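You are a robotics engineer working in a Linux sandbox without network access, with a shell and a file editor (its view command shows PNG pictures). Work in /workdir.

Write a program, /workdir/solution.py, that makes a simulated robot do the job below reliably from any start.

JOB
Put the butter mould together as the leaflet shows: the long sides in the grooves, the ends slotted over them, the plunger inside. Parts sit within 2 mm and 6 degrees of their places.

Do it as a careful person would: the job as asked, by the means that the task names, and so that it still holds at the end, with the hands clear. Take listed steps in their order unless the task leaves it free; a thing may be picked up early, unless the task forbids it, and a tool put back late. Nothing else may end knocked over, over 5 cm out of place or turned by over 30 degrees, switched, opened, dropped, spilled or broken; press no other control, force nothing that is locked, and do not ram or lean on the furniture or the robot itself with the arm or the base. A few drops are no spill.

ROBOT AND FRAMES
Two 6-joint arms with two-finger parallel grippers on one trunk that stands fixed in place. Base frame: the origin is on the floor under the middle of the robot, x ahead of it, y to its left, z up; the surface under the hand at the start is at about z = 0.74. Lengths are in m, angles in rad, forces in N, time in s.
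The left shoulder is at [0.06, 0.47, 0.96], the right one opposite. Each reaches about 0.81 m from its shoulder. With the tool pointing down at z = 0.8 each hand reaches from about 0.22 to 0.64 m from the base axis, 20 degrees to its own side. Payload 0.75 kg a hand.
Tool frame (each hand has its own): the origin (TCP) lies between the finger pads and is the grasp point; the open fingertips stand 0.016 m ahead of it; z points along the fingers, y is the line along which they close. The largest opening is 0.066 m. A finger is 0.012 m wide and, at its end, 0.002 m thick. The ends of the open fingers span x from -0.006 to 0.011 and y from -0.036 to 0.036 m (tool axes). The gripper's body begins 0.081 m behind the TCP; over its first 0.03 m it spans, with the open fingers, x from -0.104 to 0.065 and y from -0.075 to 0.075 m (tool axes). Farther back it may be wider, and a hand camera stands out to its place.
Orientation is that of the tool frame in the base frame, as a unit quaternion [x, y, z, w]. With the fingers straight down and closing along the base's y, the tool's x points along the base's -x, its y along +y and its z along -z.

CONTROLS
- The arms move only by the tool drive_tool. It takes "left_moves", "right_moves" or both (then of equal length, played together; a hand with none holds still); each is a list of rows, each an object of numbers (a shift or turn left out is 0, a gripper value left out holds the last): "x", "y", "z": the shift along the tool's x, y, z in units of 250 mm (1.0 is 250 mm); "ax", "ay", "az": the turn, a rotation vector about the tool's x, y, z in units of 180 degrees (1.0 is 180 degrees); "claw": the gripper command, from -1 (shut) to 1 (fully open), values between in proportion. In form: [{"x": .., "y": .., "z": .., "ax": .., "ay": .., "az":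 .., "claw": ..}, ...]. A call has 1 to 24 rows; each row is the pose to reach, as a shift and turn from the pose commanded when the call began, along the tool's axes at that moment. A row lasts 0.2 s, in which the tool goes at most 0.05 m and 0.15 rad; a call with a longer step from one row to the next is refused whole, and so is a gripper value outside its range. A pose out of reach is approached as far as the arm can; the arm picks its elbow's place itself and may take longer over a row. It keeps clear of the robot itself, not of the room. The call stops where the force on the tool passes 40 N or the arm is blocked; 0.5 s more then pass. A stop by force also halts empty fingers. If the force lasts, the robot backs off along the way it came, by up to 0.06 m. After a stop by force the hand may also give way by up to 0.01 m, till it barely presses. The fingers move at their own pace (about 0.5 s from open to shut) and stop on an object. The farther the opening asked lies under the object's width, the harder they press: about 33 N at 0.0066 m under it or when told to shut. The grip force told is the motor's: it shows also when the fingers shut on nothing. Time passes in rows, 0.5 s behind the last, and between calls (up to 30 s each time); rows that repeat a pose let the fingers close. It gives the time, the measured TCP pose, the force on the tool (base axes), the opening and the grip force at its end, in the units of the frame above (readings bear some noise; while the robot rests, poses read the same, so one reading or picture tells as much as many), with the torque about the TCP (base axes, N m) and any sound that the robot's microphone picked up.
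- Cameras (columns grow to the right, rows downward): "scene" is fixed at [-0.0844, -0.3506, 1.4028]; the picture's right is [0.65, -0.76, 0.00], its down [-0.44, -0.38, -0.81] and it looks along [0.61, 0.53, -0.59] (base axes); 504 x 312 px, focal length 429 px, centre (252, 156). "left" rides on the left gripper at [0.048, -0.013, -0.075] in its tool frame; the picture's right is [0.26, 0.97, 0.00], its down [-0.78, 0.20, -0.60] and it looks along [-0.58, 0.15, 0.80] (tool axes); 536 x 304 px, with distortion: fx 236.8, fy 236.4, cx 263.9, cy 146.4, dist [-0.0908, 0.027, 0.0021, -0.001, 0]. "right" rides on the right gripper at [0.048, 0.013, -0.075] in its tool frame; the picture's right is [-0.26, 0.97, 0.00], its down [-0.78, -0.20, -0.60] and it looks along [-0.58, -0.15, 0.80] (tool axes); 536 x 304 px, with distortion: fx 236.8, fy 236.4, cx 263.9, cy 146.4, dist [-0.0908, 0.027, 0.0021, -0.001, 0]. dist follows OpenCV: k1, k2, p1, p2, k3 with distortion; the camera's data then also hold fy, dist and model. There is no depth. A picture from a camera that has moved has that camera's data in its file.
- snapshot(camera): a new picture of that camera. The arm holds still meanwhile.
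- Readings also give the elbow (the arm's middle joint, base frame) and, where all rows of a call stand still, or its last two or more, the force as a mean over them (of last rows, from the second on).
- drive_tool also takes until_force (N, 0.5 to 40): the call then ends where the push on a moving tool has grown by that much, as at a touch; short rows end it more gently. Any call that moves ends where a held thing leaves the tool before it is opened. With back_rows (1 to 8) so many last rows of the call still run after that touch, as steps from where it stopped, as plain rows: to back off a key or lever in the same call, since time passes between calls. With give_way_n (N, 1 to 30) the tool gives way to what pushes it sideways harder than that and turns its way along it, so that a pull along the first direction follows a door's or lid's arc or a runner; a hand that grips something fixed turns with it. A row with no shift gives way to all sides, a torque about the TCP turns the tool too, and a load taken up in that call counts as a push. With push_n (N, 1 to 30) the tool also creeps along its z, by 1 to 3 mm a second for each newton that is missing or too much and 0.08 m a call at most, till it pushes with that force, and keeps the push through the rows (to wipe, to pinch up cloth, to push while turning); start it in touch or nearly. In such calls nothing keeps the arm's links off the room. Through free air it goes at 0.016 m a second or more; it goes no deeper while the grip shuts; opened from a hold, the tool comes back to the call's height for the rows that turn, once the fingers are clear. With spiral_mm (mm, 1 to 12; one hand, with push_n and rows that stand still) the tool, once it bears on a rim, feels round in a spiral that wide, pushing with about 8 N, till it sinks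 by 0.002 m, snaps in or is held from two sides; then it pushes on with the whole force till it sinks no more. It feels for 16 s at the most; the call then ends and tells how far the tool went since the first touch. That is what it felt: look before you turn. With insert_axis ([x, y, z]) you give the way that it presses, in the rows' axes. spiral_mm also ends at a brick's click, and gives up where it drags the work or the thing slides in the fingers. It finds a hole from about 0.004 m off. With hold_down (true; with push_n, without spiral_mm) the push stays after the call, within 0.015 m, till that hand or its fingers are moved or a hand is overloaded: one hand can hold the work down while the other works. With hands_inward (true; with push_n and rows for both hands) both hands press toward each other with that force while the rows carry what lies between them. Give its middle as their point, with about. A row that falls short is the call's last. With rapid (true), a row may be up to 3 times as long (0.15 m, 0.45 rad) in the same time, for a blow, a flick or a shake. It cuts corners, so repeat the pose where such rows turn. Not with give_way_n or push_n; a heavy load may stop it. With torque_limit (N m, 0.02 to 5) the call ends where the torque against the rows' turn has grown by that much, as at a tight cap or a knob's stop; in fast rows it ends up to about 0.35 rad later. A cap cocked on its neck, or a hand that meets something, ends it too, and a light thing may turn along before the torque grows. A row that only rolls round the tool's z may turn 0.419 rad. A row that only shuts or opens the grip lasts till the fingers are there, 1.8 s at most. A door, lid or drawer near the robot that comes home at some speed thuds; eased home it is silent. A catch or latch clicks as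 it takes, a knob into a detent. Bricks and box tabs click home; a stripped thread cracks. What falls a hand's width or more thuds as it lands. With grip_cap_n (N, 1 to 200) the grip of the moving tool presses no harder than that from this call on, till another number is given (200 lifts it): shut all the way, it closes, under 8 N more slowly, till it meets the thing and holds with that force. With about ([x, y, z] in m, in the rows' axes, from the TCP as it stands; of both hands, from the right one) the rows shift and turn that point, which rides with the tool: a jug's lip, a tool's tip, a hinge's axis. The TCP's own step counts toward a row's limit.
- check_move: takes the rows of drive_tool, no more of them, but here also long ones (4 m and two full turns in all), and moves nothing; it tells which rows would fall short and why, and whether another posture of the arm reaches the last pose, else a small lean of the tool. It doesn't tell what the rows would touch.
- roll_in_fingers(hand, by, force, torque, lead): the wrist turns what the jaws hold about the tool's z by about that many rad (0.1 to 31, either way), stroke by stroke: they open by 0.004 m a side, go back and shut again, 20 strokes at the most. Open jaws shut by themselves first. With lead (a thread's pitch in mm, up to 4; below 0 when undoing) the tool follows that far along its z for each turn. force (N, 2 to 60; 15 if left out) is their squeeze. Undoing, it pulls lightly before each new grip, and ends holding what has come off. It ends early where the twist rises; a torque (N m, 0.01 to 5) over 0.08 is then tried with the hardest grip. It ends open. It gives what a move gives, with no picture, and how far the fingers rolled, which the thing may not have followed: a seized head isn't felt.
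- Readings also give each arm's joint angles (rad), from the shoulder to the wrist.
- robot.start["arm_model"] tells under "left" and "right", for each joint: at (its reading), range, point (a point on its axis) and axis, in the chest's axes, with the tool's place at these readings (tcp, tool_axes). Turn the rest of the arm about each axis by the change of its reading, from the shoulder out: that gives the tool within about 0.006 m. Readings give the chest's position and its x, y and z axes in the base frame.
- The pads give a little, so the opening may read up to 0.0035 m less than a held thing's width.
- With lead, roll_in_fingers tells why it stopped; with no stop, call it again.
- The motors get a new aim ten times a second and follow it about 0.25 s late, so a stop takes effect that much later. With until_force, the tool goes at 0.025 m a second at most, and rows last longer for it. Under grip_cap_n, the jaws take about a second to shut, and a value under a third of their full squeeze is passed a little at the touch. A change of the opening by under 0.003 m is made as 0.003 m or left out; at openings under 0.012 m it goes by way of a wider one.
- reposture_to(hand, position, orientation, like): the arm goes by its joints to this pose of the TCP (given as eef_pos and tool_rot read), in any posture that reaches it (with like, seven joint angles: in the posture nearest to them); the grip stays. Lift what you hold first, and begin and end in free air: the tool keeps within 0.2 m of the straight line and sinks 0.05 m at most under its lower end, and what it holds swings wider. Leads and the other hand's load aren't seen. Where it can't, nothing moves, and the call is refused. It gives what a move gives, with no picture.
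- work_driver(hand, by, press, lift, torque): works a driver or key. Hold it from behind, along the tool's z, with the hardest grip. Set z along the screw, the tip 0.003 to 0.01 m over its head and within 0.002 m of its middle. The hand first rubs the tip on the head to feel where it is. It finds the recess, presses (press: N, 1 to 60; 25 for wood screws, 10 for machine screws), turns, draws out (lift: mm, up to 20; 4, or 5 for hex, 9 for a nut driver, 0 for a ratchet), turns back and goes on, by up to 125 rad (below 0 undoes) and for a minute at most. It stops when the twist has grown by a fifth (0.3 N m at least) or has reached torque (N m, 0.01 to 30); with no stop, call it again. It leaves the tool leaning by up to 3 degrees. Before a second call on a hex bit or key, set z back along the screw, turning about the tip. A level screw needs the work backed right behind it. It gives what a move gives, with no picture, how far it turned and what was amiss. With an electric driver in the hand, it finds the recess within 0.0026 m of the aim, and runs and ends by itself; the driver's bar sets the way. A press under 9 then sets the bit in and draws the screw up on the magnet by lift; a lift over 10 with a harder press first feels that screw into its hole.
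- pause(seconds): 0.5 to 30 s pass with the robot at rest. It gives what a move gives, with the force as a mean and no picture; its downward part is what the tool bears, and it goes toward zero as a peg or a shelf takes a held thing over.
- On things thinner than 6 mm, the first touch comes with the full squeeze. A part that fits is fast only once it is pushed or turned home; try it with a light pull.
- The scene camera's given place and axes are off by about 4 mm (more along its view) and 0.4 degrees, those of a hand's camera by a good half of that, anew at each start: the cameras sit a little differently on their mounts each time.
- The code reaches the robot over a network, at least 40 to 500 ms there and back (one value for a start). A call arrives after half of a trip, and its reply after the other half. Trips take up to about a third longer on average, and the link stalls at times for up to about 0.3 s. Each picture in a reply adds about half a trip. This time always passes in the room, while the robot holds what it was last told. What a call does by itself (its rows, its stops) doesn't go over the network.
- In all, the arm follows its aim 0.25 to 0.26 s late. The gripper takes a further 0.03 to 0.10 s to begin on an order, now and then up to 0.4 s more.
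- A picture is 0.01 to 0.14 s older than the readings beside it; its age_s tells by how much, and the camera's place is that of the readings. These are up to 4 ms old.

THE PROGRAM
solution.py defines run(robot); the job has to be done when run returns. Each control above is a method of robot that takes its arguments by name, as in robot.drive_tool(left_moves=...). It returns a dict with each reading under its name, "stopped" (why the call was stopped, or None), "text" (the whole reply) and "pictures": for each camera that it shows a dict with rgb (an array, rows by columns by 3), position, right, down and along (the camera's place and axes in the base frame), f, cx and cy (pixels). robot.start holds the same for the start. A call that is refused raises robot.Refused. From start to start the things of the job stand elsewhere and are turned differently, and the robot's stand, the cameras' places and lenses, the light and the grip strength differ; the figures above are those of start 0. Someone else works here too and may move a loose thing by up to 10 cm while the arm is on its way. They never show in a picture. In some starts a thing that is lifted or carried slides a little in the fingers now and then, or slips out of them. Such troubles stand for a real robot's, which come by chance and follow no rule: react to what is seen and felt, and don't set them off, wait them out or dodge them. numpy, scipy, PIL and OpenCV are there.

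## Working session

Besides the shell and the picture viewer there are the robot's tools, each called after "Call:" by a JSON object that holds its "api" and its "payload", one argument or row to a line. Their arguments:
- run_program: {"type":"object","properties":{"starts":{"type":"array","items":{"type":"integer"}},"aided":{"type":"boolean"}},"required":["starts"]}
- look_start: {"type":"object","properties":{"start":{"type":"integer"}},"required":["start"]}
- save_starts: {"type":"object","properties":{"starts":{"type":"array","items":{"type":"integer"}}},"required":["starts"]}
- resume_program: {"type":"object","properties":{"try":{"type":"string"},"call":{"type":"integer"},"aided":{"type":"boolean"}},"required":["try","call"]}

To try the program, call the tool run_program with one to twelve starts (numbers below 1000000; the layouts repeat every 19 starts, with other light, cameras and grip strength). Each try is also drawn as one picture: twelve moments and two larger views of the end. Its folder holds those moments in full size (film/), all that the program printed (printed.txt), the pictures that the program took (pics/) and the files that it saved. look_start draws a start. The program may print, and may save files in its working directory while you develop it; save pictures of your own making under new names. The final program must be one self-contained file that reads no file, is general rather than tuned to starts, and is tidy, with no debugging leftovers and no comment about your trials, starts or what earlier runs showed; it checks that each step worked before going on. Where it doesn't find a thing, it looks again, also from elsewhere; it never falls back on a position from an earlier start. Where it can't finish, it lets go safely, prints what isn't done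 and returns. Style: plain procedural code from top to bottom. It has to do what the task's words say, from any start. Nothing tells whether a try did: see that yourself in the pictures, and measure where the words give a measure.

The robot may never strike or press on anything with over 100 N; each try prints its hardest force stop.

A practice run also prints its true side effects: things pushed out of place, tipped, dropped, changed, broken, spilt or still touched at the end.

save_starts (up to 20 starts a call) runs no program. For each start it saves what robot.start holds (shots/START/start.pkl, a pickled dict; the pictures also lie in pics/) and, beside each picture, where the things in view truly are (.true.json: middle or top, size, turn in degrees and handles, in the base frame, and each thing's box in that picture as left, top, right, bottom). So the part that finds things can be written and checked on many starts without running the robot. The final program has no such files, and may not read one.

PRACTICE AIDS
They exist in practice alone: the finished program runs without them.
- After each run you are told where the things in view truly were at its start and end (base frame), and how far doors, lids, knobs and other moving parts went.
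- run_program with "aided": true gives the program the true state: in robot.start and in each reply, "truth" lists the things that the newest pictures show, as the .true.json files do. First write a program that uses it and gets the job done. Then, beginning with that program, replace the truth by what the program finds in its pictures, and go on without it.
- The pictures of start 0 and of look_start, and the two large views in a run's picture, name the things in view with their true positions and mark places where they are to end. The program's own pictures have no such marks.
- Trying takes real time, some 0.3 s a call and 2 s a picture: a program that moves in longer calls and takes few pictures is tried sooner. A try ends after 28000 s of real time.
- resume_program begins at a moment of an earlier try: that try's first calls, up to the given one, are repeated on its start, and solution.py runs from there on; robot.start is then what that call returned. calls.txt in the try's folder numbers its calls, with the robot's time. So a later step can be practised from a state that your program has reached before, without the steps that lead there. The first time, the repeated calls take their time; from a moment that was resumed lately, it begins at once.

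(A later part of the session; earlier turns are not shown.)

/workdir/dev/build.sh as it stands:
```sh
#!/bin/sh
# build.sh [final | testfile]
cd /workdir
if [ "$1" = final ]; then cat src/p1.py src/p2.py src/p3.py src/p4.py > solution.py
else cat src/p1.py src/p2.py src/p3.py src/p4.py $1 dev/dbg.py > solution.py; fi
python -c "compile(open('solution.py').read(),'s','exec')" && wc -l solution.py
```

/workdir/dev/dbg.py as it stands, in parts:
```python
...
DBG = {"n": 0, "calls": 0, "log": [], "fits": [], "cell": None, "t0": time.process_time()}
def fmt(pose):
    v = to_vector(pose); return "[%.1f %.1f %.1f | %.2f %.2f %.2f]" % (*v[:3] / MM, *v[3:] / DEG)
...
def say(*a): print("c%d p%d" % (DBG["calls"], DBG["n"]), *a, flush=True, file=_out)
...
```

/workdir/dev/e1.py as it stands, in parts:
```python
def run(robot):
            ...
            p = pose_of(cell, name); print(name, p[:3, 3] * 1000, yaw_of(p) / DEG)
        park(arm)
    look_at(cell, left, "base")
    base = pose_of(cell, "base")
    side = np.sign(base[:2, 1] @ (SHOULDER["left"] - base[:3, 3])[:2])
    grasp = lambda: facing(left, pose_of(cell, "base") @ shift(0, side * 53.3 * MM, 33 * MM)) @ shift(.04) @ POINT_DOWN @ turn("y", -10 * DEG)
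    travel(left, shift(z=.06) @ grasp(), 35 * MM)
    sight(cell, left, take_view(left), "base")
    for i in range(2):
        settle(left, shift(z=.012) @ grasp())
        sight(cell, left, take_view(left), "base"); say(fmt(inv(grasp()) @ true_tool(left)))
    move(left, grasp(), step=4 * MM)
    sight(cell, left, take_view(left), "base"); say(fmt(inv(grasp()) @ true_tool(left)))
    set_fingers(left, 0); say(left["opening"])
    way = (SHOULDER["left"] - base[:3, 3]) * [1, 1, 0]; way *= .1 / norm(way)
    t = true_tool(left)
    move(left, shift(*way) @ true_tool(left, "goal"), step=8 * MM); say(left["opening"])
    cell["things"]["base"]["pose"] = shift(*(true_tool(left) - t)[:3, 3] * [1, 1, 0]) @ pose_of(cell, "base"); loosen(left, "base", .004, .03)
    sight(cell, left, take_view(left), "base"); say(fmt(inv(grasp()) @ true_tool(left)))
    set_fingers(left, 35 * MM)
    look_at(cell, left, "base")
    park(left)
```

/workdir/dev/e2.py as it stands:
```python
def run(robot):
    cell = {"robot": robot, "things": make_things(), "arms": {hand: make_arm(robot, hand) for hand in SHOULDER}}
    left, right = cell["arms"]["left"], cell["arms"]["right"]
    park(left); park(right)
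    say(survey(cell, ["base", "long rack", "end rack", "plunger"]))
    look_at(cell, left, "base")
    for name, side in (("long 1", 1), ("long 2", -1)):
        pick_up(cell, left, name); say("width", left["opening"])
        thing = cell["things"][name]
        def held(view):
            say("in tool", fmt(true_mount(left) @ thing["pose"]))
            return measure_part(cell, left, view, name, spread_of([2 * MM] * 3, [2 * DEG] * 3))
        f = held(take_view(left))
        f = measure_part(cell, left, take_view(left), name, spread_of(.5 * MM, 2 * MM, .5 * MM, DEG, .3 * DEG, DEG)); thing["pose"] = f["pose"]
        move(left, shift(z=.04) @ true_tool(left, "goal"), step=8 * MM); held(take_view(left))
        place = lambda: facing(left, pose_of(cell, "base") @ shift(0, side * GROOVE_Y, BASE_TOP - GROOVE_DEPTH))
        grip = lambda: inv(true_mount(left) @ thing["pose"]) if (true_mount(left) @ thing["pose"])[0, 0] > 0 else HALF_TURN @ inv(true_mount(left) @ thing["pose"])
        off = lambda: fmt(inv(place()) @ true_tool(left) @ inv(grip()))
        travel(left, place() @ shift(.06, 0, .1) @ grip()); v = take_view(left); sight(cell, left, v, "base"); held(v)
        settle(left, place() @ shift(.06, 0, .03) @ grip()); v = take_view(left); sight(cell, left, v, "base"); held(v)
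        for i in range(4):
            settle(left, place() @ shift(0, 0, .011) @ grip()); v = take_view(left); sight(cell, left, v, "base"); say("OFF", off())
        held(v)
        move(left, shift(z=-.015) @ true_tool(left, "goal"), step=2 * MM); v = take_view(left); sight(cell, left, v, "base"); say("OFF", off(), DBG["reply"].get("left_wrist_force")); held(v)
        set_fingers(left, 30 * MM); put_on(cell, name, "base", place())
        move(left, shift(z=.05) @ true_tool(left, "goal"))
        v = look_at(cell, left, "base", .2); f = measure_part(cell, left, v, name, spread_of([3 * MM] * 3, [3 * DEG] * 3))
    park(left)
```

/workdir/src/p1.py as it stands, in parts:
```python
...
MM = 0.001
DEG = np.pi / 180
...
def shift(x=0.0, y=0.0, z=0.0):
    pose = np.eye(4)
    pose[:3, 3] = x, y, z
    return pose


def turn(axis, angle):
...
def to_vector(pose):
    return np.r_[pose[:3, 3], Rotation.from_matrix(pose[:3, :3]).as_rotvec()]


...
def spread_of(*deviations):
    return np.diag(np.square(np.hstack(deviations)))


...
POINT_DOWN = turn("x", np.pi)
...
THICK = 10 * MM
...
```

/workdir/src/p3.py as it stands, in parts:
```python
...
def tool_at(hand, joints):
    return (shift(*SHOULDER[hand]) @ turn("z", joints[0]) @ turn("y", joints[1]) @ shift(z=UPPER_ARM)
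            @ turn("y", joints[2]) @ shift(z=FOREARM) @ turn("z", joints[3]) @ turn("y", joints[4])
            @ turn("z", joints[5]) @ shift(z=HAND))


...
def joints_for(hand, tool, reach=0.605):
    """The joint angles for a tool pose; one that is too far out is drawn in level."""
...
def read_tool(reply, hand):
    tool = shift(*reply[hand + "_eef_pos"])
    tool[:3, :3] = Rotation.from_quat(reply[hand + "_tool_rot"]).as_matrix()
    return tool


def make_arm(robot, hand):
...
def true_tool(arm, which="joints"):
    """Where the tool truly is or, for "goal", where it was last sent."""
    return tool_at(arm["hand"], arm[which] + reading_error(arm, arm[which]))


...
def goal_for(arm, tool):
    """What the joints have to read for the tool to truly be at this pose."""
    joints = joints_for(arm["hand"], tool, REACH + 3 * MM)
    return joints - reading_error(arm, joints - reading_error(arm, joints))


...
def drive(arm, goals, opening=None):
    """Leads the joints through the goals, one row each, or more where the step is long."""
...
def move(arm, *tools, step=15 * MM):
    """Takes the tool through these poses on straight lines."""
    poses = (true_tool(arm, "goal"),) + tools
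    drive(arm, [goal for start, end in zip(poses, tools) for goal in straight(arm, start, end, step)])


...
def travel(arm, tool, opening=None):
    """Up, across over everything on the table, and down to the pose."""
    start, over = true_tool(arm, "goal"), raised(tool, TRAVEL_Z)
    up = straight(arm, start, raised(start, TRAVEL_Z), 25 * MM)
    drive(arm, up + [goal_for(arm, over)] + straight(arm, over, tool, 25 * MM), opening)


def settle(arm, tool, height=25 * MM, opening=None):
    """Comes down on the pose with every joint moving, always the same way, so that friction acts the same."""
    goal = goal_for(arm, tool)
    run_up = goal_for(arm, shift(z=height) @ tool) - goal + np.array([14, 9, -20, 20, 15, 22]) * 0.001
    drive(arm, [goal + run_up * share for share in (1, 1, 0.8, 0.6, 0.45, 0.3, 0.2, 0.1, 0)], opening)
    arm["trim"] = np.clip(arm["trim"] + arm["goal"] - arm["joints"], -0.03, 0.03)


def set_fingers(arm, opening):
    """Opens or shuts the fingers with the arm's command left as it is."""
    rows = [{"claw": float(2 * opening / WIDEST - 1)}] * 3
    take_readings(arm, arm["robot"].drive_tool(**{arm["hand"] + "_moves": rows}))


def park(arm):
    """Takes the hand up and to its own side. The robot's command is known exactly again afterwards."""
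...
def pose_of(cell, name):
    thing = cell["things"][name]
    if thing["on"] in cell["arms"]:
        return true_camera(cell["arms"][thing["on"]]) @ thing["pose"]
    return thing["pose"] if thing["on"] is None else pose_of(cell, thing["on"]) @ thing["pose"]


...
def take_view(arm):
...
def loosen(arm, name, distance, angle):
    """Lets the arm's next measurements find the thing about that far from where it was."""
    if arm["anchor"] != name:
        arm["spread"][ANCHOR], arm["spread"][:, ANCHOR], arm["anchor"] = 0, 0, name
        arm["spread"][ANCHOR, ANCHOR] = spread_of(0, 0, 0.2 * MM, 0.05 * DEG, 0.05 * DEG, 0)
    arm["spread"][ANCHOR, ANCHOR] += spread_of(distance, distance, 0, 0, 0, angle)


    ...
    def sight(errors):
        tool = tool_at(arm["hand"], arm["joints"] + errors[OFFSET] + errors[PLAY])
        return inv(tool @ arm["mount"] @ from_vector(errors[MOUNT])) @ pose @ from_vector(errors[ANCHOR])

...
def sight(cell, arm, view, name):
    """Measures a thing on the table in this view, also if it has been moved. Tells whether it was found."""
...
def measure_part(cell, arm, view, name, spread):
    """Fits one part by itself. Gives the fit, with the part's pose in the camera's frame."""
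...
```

View /workdir/dev/z1.png

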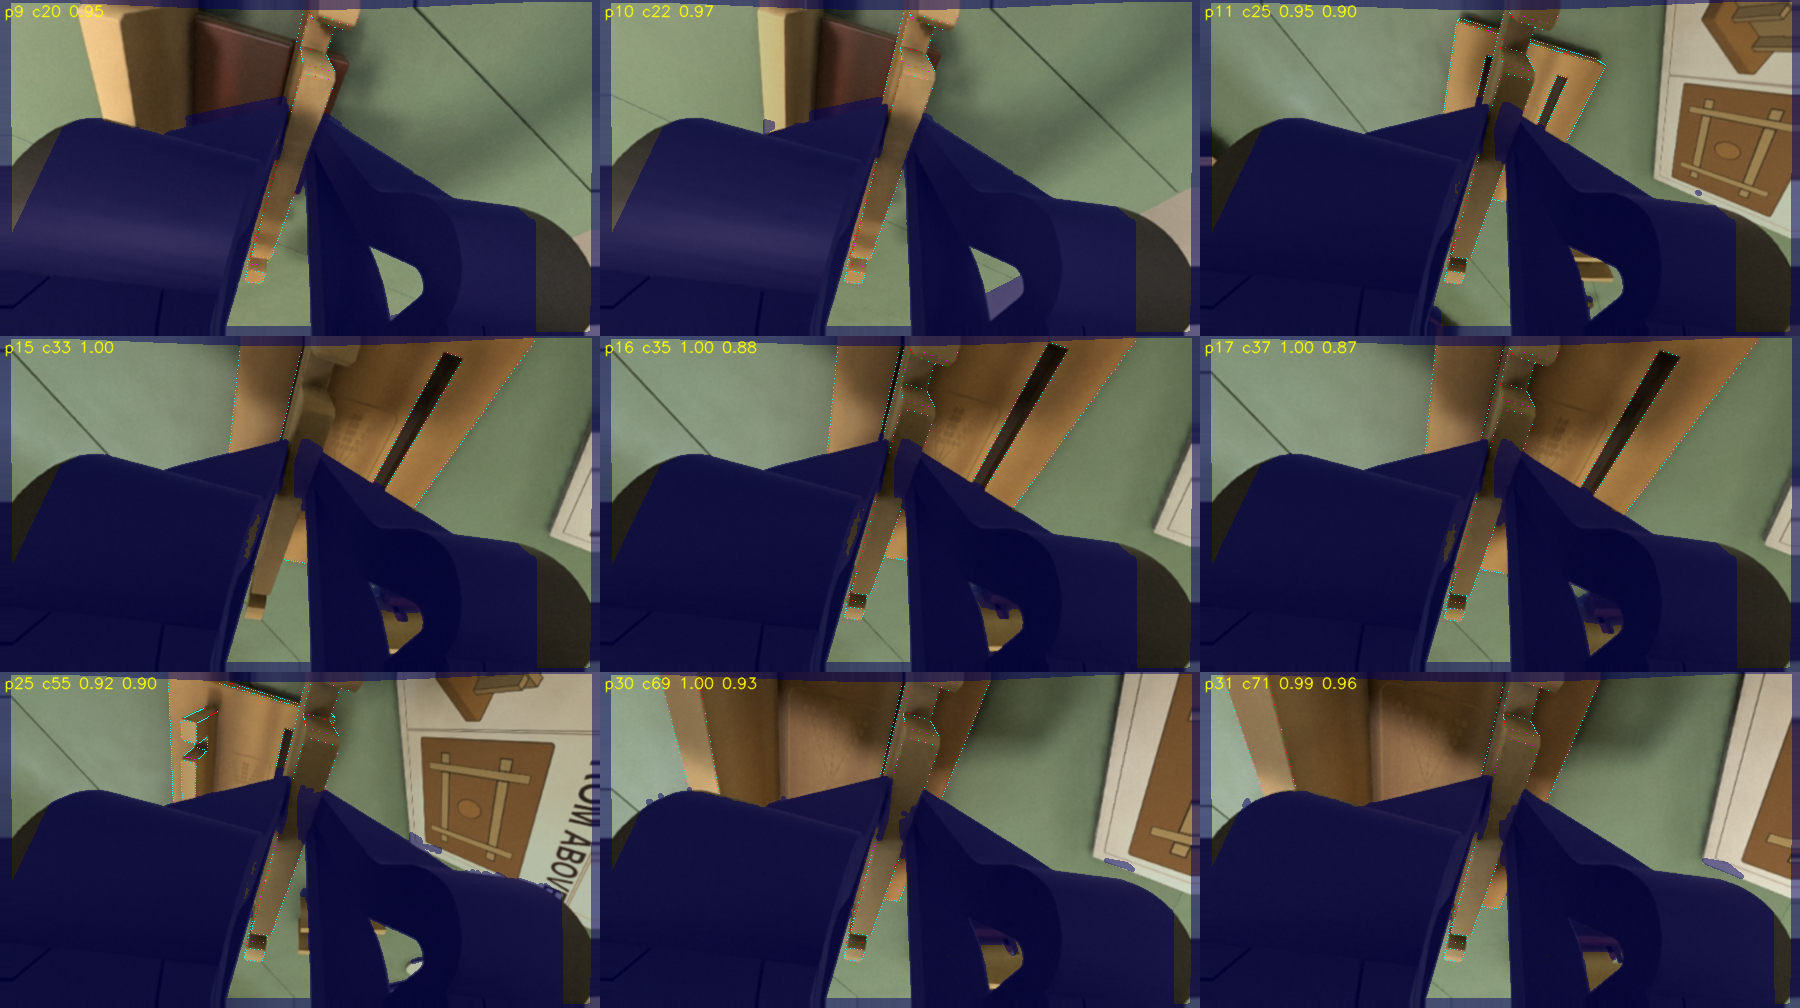

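```bash
cd /workdir && cat > dev/e3.py <<'E'

def run(robot):
    left = make_arm(robot, "left"); park(left); rng = np.random.default_rng(1)
    lin = lambda n: tuple(np.linspace(1, 0, n + 1)[1:])
    V = dict(A=([14, 9, -20, 20, 15, 22], (1, 1, 0.8, 0.6, 0.45, 0.3, 0.2, 0.1, 0)),
             B=([14, 9, -20, 20, 15, 22], (1, 1, 1, 1) + lin(8)),
             C=([24, 9, -20, 30, 15, 35], (1, 1, 1, 1) + lin(8)),
             D=([20, -30, 60, 30, -20, 30], (1, 1, 1, 1) + lin(8)),
             E=([20, 9, -20, 30, 15, 30], (1, 1, 1) + lin(18)),
             F=([20, 9, -20, 30, 15, 30], (1, 1, 1, 1) + lin(4)),
             G=([20, 0, 0, 30, 0, 30], (1, 1, 1, 1) + lin(8)))
    for p in ((.44, .16, .87), (.5, .15, .89)):
        T0 = shift(*p) @ turn("z", 2.2) @ POINT_DOWN; travel(left, T0)
        for name, (extra, shares) in V.items():
            E, Q = [], []
            for t in range(9):
                T = shift(*rng.uniform(-.001, .001, 3)) @ T0 @ turn("z", rng.uniform(-.005, .005))
                goal = goal_for(left, T); up = goal_for(left, shift(z=.025) @ T) - goal + np.array(extra) * .001
                drive(left, [goal + up * s for s in shares])
                E.append(to_vector(inv(T) @ true_tool(left)) / np.repeat([MM, DEG], 3)); Q.append((left["joints"] - goal) * 1e3)
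            say(name, "mean", np.mean(E[1:], 0), "sd", np.std(E[1:], 0), "q", np.std(Q[1:], 0), "first", (E[0] - np.mean(E[1:], 0))[:3])
E
dev/build.sh dev/e3.py
```

```text
964 solution.py
```

Call:
{"api": "run_program", "payload": {
  "starts": [9],
  "aided": true
}}

```text
start 9: the program ran to its end; ended at 464 s after 130 calls; force stops 0; side effects: none; picture: runs/013_start9/film.png
truly, at the start (base frame, m): butter mould base middle [0.489, 0.155, 0.751], turned 54.0 degrees; long mould side middle [0.425, 0.592, 0.778], turned 20.0 degrees; short mould end middle [0.537, -0.049, 0.774], turned -24.0 degrees; long mould side middle [0.444, 0.539, 0.778], turned 20.0 degrees; short mould end middle [0.515, -0.101, 0.774], turned -24.0 degrees; butter mould plunger middle [0.519, 0.343, 0.783], turned 169.0 degrees; draining block middle [0.526, -0.075, 0.75], turned -114.0 degrees; new flame crown middle [0.5, -0.33, 0.747], turned -90.0 degrees; leaflet middle [0.752, 0.222, 0.873], turned -92.0 degrees; draining block middle [0.434, 0.565, 0.75], turned -70.0 degrees
truly, at the end (base frame, m): butter mould base middle [0.489, 0.155, 0.751], turned 54.0 degrees; long mould side middle [0.425, 0.592, 0.778], turned 20.0 degrees; short mould end middle [0.537, -0.049, 0.774], turned -24.0 degrees; long mould side middle [0.444, 0.539, 0.778], turned 20.0 degrees; short mould end middle [0.515, -0.101, 0.774], turned -24.0 degrees; butter mould plunger middle [0.519, 0.343, 0.783], turned 169.0 degrees; leaflet middle [0.752, 0.222, 0.873], turned -92.0 degrees; draining block middle [0.526, -0.075, 0.75], turned -114.0 degrees; new flame crown middle [0.5, -0.33, 0.747], turned -90.0 degrees; draining block middle [0.434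, 0.565, 0.75], turned -70.0 degrees
cpu 1 s, pictures 0
```

```bash
cd /workdir && cat runs/013_start9/dbg.txt
```

```text
c12 p0 A mean [ 0.32  0.5  -0.08 -0.08 -0.06  0.07] sd [0.65 0.49 0.64 0.16 0.08 0.13] q [1.11 2.75 4.96 2.71 3.67 2.63] first [-1.88  0.81 -0.44]
c21 p0 B mean [-0.56  0.3  -0.6  -0.11 -0.09 -0.08] sd [0.59 0.92 0.72 0.14 0.07 0.15] q [1.75 2.79 5.31 2.43 4.52 2.55] first [-0.19  0.78 -0.69]
c30 p0 C mean [-0.43  0.43 -0.48 -0.   -0.1  -0.03] sd [0.42 0.74 0.71 0.21 0.12 0.13] q [1.42 1.16 1.94 3.98 1.88 1.89] first [-0.18 -0.36 -0.24]
c39 p0 D mean [ 0.16  0.43 -0.44 -0.06 -0.08 -0.08] sd [0.73 0.63 0.61 0.13 0.19 0.1 ] q [1.66 2.21 3.27 2.94 2.6  3.11] first [1.05 1.34 0.65]
c48 p0 E mean [ 0.01 -0.    0.46 -0.02  0.03 -0.07] sd [0.58 0.75 0.88 0.08 0.14 0.15] q [1.31 1.83 4.14 2.01 3.74 3.31] first [-0.9   0.09 -1.07]
c57 p0 F mean [-0.93  0.44 -0.69 -0.14 -0.12 -0.05] sd [0.61 0.34 0.97 0.12 0.11 0.07] q [1.25 2.7  3.43 2.22 2.86 2.32] first [-0.06  0.45  0.  ]
c66 p0 G mean [-0.3   0.32 -0.5  -0.13 -0.06  0.01] sd [0.74 0.87 0.9  0.14 0.16 0.07] q [1.81 2.38 6.07 2.67 5.74 2.12] first [-0.32  0.75 -0.15]
c76 p0 A mean [-0.23  0.27  1.12 -0.04  0.08 -0.05] sd [0.7  0.61 1.03 0.19 0.19 0.14] q [1.41 2.82 5.6  3.69 4.06 3.15] first [ 0.34  0.48 -1.1 ]
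c85 p0 B mean [-0.36  0.63  0.08 -0.01  0.02  0.03] sd [0.7  0.82 1.23 0.1  0.1  0.18] q [1.21 4.08 7.4  1.83 3.99 2.89] first [-0.06  0.63 -0.35]
c94 p0 C mean [ 0.15  0.28  0.96 -0.03  0.08  0.07] sd [0.6  0.58 0.95 0.15 0.17 0.14] q [1.78 2.28 4.05 2.5  3.02 2.43] first [ 0.14 -0.36  0.42]
c103 p0 D mean [-1.23  1.26 -1.59 -0.16 -0.29  0.01] sd [1.18 0.6  1.23 0.16 0.37 0.11] q [1.24 3.1  4.86 2.59 4.43 1.57] first [-1.51  0.13 -2.86]
c112 p0 E mean [0.21 0.03 1.46 0.14 0.11 0.01] sd [0.47 0.61 1.04 0.12 0.14 0.12] q [0.83 1.99 4.26 2.18 3.77 1.83] first [0.48 1.18 1.38]
c121 p0 F mean [ 0.24  0.64  1.06 -0.02  0.12  0.05] sd [0.85 1.19 1.27 0.08 0.2  0.07] q [2.71 4.49 5.46 2.12 3.93 3.9 ] first [-1.26  1.28  1.73]
c130 p0 G mean [-0.15  0.63  0.59 -0.06  0.03  0.13] sd [0.78 0.59 0.79 0.14 0.18 0.08] q [1.66 3.52 6.5  1.5  5.13 2.61] first [ 0.28 -0.55 -0.58]
c130 p0 left offsets [0. 0. 0. 0. 0. 0.] mount [2.5 1.5 0.  0.  0.  0. ]
```

```bash
cd /workdir && python - <<'E'
s=open('src/p3.py').read()
s=s.replace('np.array([14, 9, -20, 20, 15, 22]) * 0.001','np.array([20, 9, -20, 25, 15, 30]) * 0.001').replace('(1, 1, 0.8, 0.6, 0.45, 0.3, 0.2, 0.1, 0)','(1, 1, 1, 0.8, 0.6, 0.45, 0.3, 0.2, 0.1, 0)')
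s=s.replace('arm["trim"] + arm["goal"] - arm["joints"]','arm["trim"] + 0.45 * (arm["goal"] - arm["joints"])')
open('src/p3.py','w').write(s)
s=open('dev/e2.py').read()
a=s.index('        for i in range(4):');b=s.index('        set_fingers(left, 30')
s=s[:a]+'''        for i in range(2):
            settle(left, place() @ shift(0, 0, .010) @ grip()); v = take_view(left); sight(cell, left, v, "base")
        for dx, dy in [(0, 1), (0, -1), (0, 1.5), (0, -1.5), (0, 2), (0, -2), (0, 3), (0, -3), (2, 0), (-2, 0), (3, 0), (-3, 0), (0, 0)]:
            move(left, shift(z=.02) @ true_tool(left, "goal"))
            settle(left, place() @ shift(dx * MM, dy * MM, .010) @ grip()); o = off()
            move(left, shift(z=-.014) @ true_tool(left, "goal"), step=2 * MM); o2 = off(); F = DBG["reply"].get("left_wrist_force")
            b = pose_of(cell, "base"); loosen(left, "base", .001, .005)
            v = take_view(left); sight(cell, left, v, "base"); thing["pose"] = measure_part(cell, left, v, name, spread_of(.3 * MM, .1 * MM, .3 * MM, .1 * DEG, .5 * DEG, .1 * DEG))["pose"]
            say("OFF", dx, dy, o, o2, off(), F, "base", fmt(inv(b) @ pose_of(cell, "base")))
            if (inv(place()) @ true_tool(left) @ inv(grip()))[2, 3] > .002:
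                g = true_tool(left, "goal"); P = place()
                W = [P @ shift(x * MM, y * MM) @ inv(P) @ g for x, y in ((-dx, -dy - 2 * np.sign(dy)), (-dx, -dy))] if dy else [P @ shift(x * MM) @ inv(P) @ g for x in (-dx - 2 * np.sign(dx), -dx)]
                move(left, *W, step=MM); b = pose_of(cell, "base"); loosen(left, "base", .002, .01)
                v = take_view(left); sight(cell, left, v, "base"); thing["pose"] = measure_part(cell, left, v, name, spread_of(.3 * MM, .1 * MM, .3 * MM, .1 * DEG, .5 * DEG, .1 * DEG))["pose"]
                say("OFF   slid", off(), "base", fmt(inv(b) @ pose_of(cell, "base")))
'''+s[b:]
s=s.replace('(("long 1", 1), ("long 2", -1))','(("long 1", 1),)')
open('dev/e4.py','w').write(s)
E
dev/build.sh dev/e4.py
```

```text
983 solution.py
```

Call:
{"api": "run_program", "payload": {
  "starts": [9],
  "aided": true
}}

```text
start 9: the program ran to its end; ended at 196 s after 105 calls; force stops 0; side effects: none; picture: runs/014_start9/film.png
truly, at the start (base frame, m): butter mould base middle [0.489, 0.155, 0.751], turned 54.0 degrees; long mould side middle [0.425, 0.592, 0.778], turned 20.0 degrees; short mould end middle [0.537, -0.049, 0.774], turned -24.0 degrees; long mould side middle [0.444, 0.539, 0.778], turned 20.0 degrees; short mould end middle [0.515, -0.101, 0.774], turned -24.0 degrees; butter mould plunger middle [0.519, 0.343, 0.783], turned 169.0 degrees; draining block middle [0.526, -0.075, 0.75], turned -114.0 degrees; new flame crown middle [0.5, -0.33, 0.747], turned -90.0 degrees; leaflet middle [0.752, 0.222, 0.873], turned -92.0 degrees; draining block middle [0.434, 0.565, 0.75], turned -70.0 degrees
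truly, at the end (base frame, m): butter mould base middle [0.486, 0.155, 0.751], turned 55.0 degrees; long mould side middle [0.46, 0.175, 0.785], turned -125.0 degrees; short mould end middle [0.537, -0.049, 0.774], turned -24.0 degrees; long mould side middle [0.444, 0.539, 0.778], turned 20.0 degrees; short mould end middle [0.515, -0.101, 0.774], turned -24.0 degrees; butter mould plunger middle [0.519, 0.343, 0.783], turned 169.0 degrees; knurled brass nut middle [0.46, -0.45, 0.746], turned -90.0 degrees; draining block middle [0.434, 0.565, 0.75], turned -70.0 degrees; burnt flame crown middle [0.46, -0.54, 0.747], turned -90.0 degrees; new flame crown middle [0.5, -0.33, 0.747], turned -90.0 degrees; pan support middle [0.6, -0.46, 0.759], turned -90.0 degrees; enamel burner cap middle [0.64, -0.32, 0.744], turned -90.0 degrees
cpu 7 s, pictures 36
```

```bash
cd /workdir && grep OFF runs/014_start9/dbg.txt | cut -d' ' -f4-
```

```text
0 1 [0.7 0.4 9.7 | 0.15 -0.03 0.12] [-0.5 0.9 -0.1 | 0.05 0.02 0.06] [0.7 0.2 -0.0 | -0.15 0.19 -0.10] [-1.2, 1.0, 6.8] base [-0.2 -0.1 0.0 | 0.00 -0.00 0.07]
0 -1 [-0.2 0.3 9.2 | 0.25 0.13 0.07] [-0.3 -1.2 6.6 | -0.18 0.07 0.07] [0.9 -2.6 7.0 | -0.11 0.10 -0.03] [-1.6, 2.0, 16.5] base [-0.1 0.5 -0.0 | -0.00 -0.00 0.06]
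  slid [1.0 -2.4 6.9 | -0.58 0.15 -0.05] base [0.0 0.2 -0.0 | 0.00 -0.00 0.06]
0 1.5 [0.3 0.8 10.9 | 0.18 0.05 0.06] [-0.4 1.1 0.5 | -0.24 0.25 0.05] [0.8 0.1 0.2 | -0.40 0.22 -0.02] [-0.7, 1.9, 9.5] base [-0.1 -0.1 0.0 | 0.00 -0.00 0.05]
0 -1.5 [0.3 -2.1 9.7 | -0.42 -0.12 0.03] [-1.8 -3.1 7.1 | -0.48 0.29 0.29] [-0.7 -4.7 7.5 | -0.64 0.24 0.22] [-1.7, 1.1, 15.5] base [0.1 0.5 -0.0 | -0.00 0.00 0.03]
  slid [-0.7 -4.9 7.5 | -0.79 0.22 0.29] base [0.2 0.2 -0.0 | 0.00 0.00 -0.03]
0 2 [-0.0 2.6 10.2 | 0.13 -0.00 0.13] [-0.5 1.3 0.5 | -0.22 0.05 0.12] [0.8 0.1 0.2 | -0.37 0.08 -0.00] [0.0, 1.5, 9.0] base [-0.4 0.0 -0.0 | 0.00 -0.00 0.10]
0 -2 [0.4 -2.9 10.5 | -0.03 -0.14 -0.28] [-2.1 -4.3 7.0 | -0.67 0.42 -0.03] [-1.0 -5.8 7.6 | -0.70 0.26 0.06] [-3.8, 3.1, 16.4] base [0.1 0.3 -0.0 | 0.00 0.00 0.01]
  slid [-1.1 -5.7 7.6 | -1.04 0.13 0.04] base [0.1 0.3 -0.0 | -0.00 0.00 -0.02]
0 3 [0.3 4.1 10.4 | 0.13 0.19 -0.11] [0.4 1.8 7.3 | -0.44 0.09 0.04] [1.5 0.7 7.1 | -0.41 0.13 0.00] [-4.6, 3.8, 15.4] base [-0.1 -0.2 0.0 | 0.00 -0.00 0.02]
  slid [0.5 -0.7 0.4 | 0.10 0.22 -0.07] base [-0.2 0.3 -0.0 | 0.00 -0.00 0.04]
0 -3 [-0.7 -4.0 10.7 | 0.09 -0.18 -0.07] [-3.2 -5.9 7.2 | -0.76 0.48 0.24] [-2.0 -6.8 7.5 | -0.87 0.23 0.21] [-1.4, 1.6, 17.6] base [0.3 0.1 -0.0 | 0.00 0.00 -0.02]
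  slid [-2.2 -6.0 7.4 | -1.70 0.22 0.04] base [0.2 0.1 -0.0 | 0.00 0.00 -0.02]
2 0 [3.3 -0.5 9.6 | -0.19 0.20 0.17] [3.1 -2.7 7.4 | -0.61 0.15 0.26] [4.2 -3.1 7.4 | -0.71 0.19 0.33] [-2.4, 3.7, 17.0] base [-0.1 -0.1 0.0 | 0.00 -0.00 0.02]
  slid [4.2 -3.3 7.4 | -0.85 0.22 0.40] base [-0.1 -0.1 0.0 | 0.00 -0.00 0.02]
-2 0 [-2.8 -0.4 9.6 | -0.20 0.10 0.17] [-2.2 -0.8 6.8 | -0.35 0.05 0.17] [-1.0 -1.4 7.1 | -0.21 0.28 0.19] [-4.6, 4.3, 15.7] base [-0.3 0.0 0.0 | -0.00 -0.00 0.03]
  slid [-0.9 -1.5 7.0 | -0.14 0.43 0.14] base [0.0 0.1 -0.0 | -0.00 -0.00 0.04]
3 0 [2.2 0.3 10.7 | 0.03 0.14 0.01] [0.7 -1.3 7.3 | -0.68 0.24 -0.10] [2.6 -2.8 7.4 | -0.58 0.28 0.09] [-1.8, 2.0, 16.4] base [-0.4 0.4 -0.0 | 0.00 0.00 0.07]
  slid [2.6 -3.3 7.4 | -0.67 0.20 0.40] base [-0.3 -0.1 0.0 | 0.00 0.00 -0.02]
-3 0 [-3.3 0.3 9.3 | 0.03 -0.10 0.06] [-3.3 -1.4 7.1 | -0.39 -0.15 0.16] [-2.4 -2.3 7.3 | -0.62 -0.03 -0.05] [-3.1, 2.6, 15.7] base [-0.0 -0.2 0.0 | 0.00 -0.00 0.04]
  slid [-2.8 -3.2 7.4 | -0.95 0.04 -0.19] base [0.4 -0.0 -0.0 | 0.00 0.00 -0.05]
0 0 [-0.5 -0.4 10.2 | -0.10 -0.22 -0.03] [-2.2 0.2 6.5 | -0.01 0.24 0.17] [-0.7 -0.8 6.8 | -0.10 0.11 0.11] [-4.5, 4.3, 14.6] base [-0.3 0.1 -0.0 | -0.00 -0.00 0.05]
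  slid [-0.6 -0.7 6.7 | -0.08 0.17 0.10] base [-0.1 0.0 0.0 | -0.00 -0.00 0.02]
```

```bash
cd /workdir && python - <<'E'
s=open('dev/e2.py').read()
a=s.index('        for i in range(4):');b=s.index('        set_fingers(left, 30')
s=s[:a]+'''        def meas():
            b = pose_of(cell, "base"); loosen(left, "base", .002, .01)
            v = take_view(left); sight(cell, left, v, "base"); thing["pose"] = measure_part(cell, left, v, name, spread_of(.3 * MM, .1 * MM, .3 * MM, .1 * DEG, .5 * DEG, .1 * DEG))["pose"]
            return off() + " base " + fmt(inv(b) @ pose_of(cell, "base"))
        for i in range(2):
            settle(left, place() @ shift(0, 0, .010) @ grip()); v = take_view(left); sight(cell, left, v, "base")
        for sg, lean, press, slide in [(1, 8, 4, 8), (-1, 8, 4, 8), (1, 8, 3, 8), (-1, 8, 3, 8), (1, 12, 4, 8), (-1, 12, 4, 8), (1, 12, 6, 10), (-1, 12, 6, 10)]:
            move(left, shift(z=.02) @ true_tool(left, "goal"))
            L = lambda y, z, a: place() @ shift(0, sg * y * MM, z * MM) @ turn("x", -sg * a * DEG) @ shift(0, -sg * THICK / 2) @ grip()
            for i in range(2): settle(left, L(2, 10, lean))
            o = off()
            move(left, L(2, 6 - press, lean), step=2 * MM); o2 = off()
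            move(left, L(2 + slide, 6 - press, lean), step=1.5 * MM); o3 = off()
            move(left, L(5.5, -2, 0), step=2 * MM)
            say("OFF", sg, lean, press, slide, o[:16], o2[:16], o3[:16], meas())
        for dx, dy in [(0, 2), (0, -2), (2, 2), (-2, -2), (2, -1)]:
            move(left, shift(z=.02) @ true_tool(left, "goal"))
            settle(left, place() @ shift(dx * MM, dy * MM, .009) @ grip()); o = off()
            r = robot.drive_tool(left_moves=[{}] * 3, push_n=6, spiral_mm=5)
            left["joints"] = joints_for("left", read_tool(r, "left"))
            say("OFF spiral", dx, dy, o[:16], meas(), r["stopped"], r["clock"], [l for l in r["text"].split("\\n") if not l.startswith(("left_", "right_", "c", "left j"))])
            left["goal"] = left["aim"] = left["joints"]
            move(left, shift(z=.03) @ true_tool(left, "goal"))
            t = tool_at("left", left["aim"]); robot.reposture_to(hand="left", position=t[:3, 3].tolist(), orientation=Rotation.from_matrix(t[:3, :3]).as_quat().tolist())
'''+'    return\n'
s=s.replace('(("long 1", 1), ("long 2", -1))','(("long 1", 1),)')
open('dev/e5.py','w').write(s)
E
dev/build.sh dev/e5.py
```

```text
989 solution.py
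```

Call:
{"api": "run_program", "payload": {
  "starts": [9],
  "aided": true
}}

```text
start 9: the program ran to its end; ended at 278 s after 113 calls; force stops 0; side effects: bm side0 is still touched; picture: runs/015_start9/film.png
truly, at the start (base frame, m): butter mould base middle [0.489, 0.155, 0.751], turned 54.0 degrees; long mould side middle [0.425, 0.592, 0.778], turned 20.0 degrees; short mould end middle [0.537, -0.049, 0.774], turned -24.0 degrees; long mould side middle [0.444, 0.539, 0.778], turned 20.0 degrees; short mould end middle [0.515, -0.101, 0.774], turned -24.0 degrees; butter mould plunger middle [0.519, 0.343, 0.783], turned 169.0 degrees; draining block middle [0.526, -0.075, 0.75], turned -114.0 degrees; new flame crown middle [0.5, -0.33, 0.747], turned -90.0 degrees; leaflet middle [0.752, 0.222, 0.873], turned -92.0 degrees; draining block middle [0.434, 0.565, 0.75], turned -70.0 degrees
truly, at the end (base frame, m): butter mould base middle [0.486, 0.156, 0.751], turned 56.0 degrees; long mould side middle [0.462, 0.174, 0.825], turned -124.0 degrees; short mould end middle [0.537, -0.049, 0.774], turned -24.0 degrees; long mould side middle [0.444, 0.539, 0.778], turned 20.0 degrees; short mould end middle [0.515, -0.101, 0.774], turned -24.0 degrees; butter mould plunger middle [0.519, 0.343, 0.783], turned 169.0 degrees; leaflet middle [0.752, 0.222, 0.873], turned -92.0 degrees; knurled brass nut middle [0.46, -0.45, 0.746], turned -90.0 degrees; draining block middle [0.526, -0.075, 0.75], turned -114.0 degrees; burnt flame crown middle [0.46, -0.54, 0.747], turned -90.0 degrees; new flame crown middle [0.5, -0.33, 0.747], turned -90.0 degrees; pan support middle [0.6, -0.46, 0.759], turned -90.0 degrees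; draining block middle [0.434, 0.565, 0.75], turned -70.0 degrees; enamel burner cap middle [0.64, -0.32, 0.744], turned -90.0 degrees
cpu 5 s, pictures 25
```

```bash
cd /workdir && grep OFF runs/015_start9/dbg.txt | cut -d' ' -f4-
```

```text
1 8 4 8 [0.3 -2.9 10.9 | [-0.2 -3.2 7.6 | [-1.4 -0.2 7.5 | [0.7 0.0 -0.0 | -0.40 0.18 -0.06] base [-0.2 0.6 -0.0 | 0.00 -0.00 0.13]
-1 8 4 8 [-0.1 2.2 9.8 |  [-0.4 2.5 3.0 |  [-0.3 -1.0 2.0 | [0.9 0.7 0.2 | -0.45 0.22 -0.09] base [-0.2 -4.3 0.0 | 0.00 -0.00 0.09]
1 8 3 8 [0.4 -2.2 10.5 | [0.0 -2.7 8.2 |  [-1.0 1.6 8.1 |  [0.4 -5.8 7.6 | -0.77 0.14 0.03] base [-0.1 2.4 -0.0 | -0.00 0.00 0.09]
-1 8 3 8 [1.2 3.0 10.8 |  [-0.3 2.5 4.8 |  [-0.9 -2.9 2.6 | [-0.4 0.8 0.3 | -0.41 0.13 -0.16] base [-0.6 -4.4 0.0 | -0.00 -0.00 0.21]
1 12 4 8 [0.1 -2.6 11.7 | [-0.2 -2.5 8.6 | [-0.3 0.7 8.4 |  [0.6 -7.2 7.7 | -0.62 0.04 -0.10] base [0.3 3.3 -0.0 | -0.00 0.00 -0.07]
-1 12 4 8 [0.4 1.9 11.4 |  [-1.3 3.3 4.5 |  [-1.6 -1.4 1.7 | [-0.2 0.8 0.3 | -0.43 0.08 -0.16] base [-0.6 -5.0 0.0 | -0.00 -0.00 -0.02]
1 12 6 10 [0.6 -2.5 10.0 | [0.6 -5.0 8.9 |  [-0.1 2.5 8.0 |  [0.4 -6.2 7.6 | -0.66 0.12 0.02] base [0.2 2.6 -0.0 | -0.00 0.00 0.00]
-1 12 6 10 [0.3 3.8 9.0 | 1 [-0.8 3.2 4.4 |  [-1.2 -4.2 1.1 | [0.3 1.1 0.3 | -0.38 0.15 -0.19] base [-0.7 -5.1 0.0 | -0.00 -0.00 0.25]
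spiral 0 2 [-1.2 1.2 10.2 | [1.1 0.1 0.1 | 0.21 0.35 -0.02] base [0.3 3.8 -0.0 | 0.00 -0.00 0.37] stopped in row 3 (left hand): it sank and bears again, or is held from two sides; the commanded pose is now the measured one 192.9 ['the left tool went since the first touch: [-0.0028, 0.0037, -0.0076]', 'stopped in row 3 (left hand): it sank and bears again, or is held from two sides; the commanded pose is now the measured one']
spiral 0 -2 [1.5 -3.0 9.2 |  [1.2 0.1 -0.3 | -0.34 0.32 -0.07] base [0.2 1.8 -0.0 | 0.00 -0.00 0.14] stopped in row 3 (left hand): it sank and bears again, or is held from two sides; the commanded pose is now the measured one 213.8 ['the left tool went since the first touch: [-0.0054, 0.0033, -0.0075]', 'stopped in row 3 (left hand): it sank and bears again, or is held from two sides; the commanded pose is now the measured one']
spiral 2 2 [1.1 2.0 8.2 | - [0.1 1.0 -1.4 | -0.03 -0.45 -0.20] base [-0.7 4.2 -0.0 | 0.00 -0.00 0.69] stopped in row 3 (left hand): it sank and bears again, or is held from two sides; the commanded pose is now the measured one 233.1 ['the left tool went since the first touch: [-0.0058, -0.0009, -0.0076]', 'stopped in row 3 (left hand): it sank and bears again, or is held from two sides; the commanded pose is now the measured one']
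spiral -2 -2 [-1.2 -0.5 7.4 | [1.8 0.6 0.6 | -0.79 0.27 -0.11] base [-0.6 2.3 -0.0 | 0.00 -0.00 0.56] stopped in row 3 (left hand): it sank and bears again, or is held from two sides; the commanded pose is now the measured one 249.3 ['the left tool went since the first touch: [-0.0046, 0.0038, -0.0053]', 'stopped in row 3 (left hand): it sank and bears again, or is held from two sides; the commanded pose is now the measured one']
spiral 2 -1 [2.3 -0.3 9.0 |  [3.5 -0.9 2.3 | 0.19 -0.88 0.12] base [0.7 0.4 -0.0 | -0.00 -0.00 -0.20] None 274.7 ['the left tool went since the first touch: [0.0001, 0.0019, -0.004]']
```

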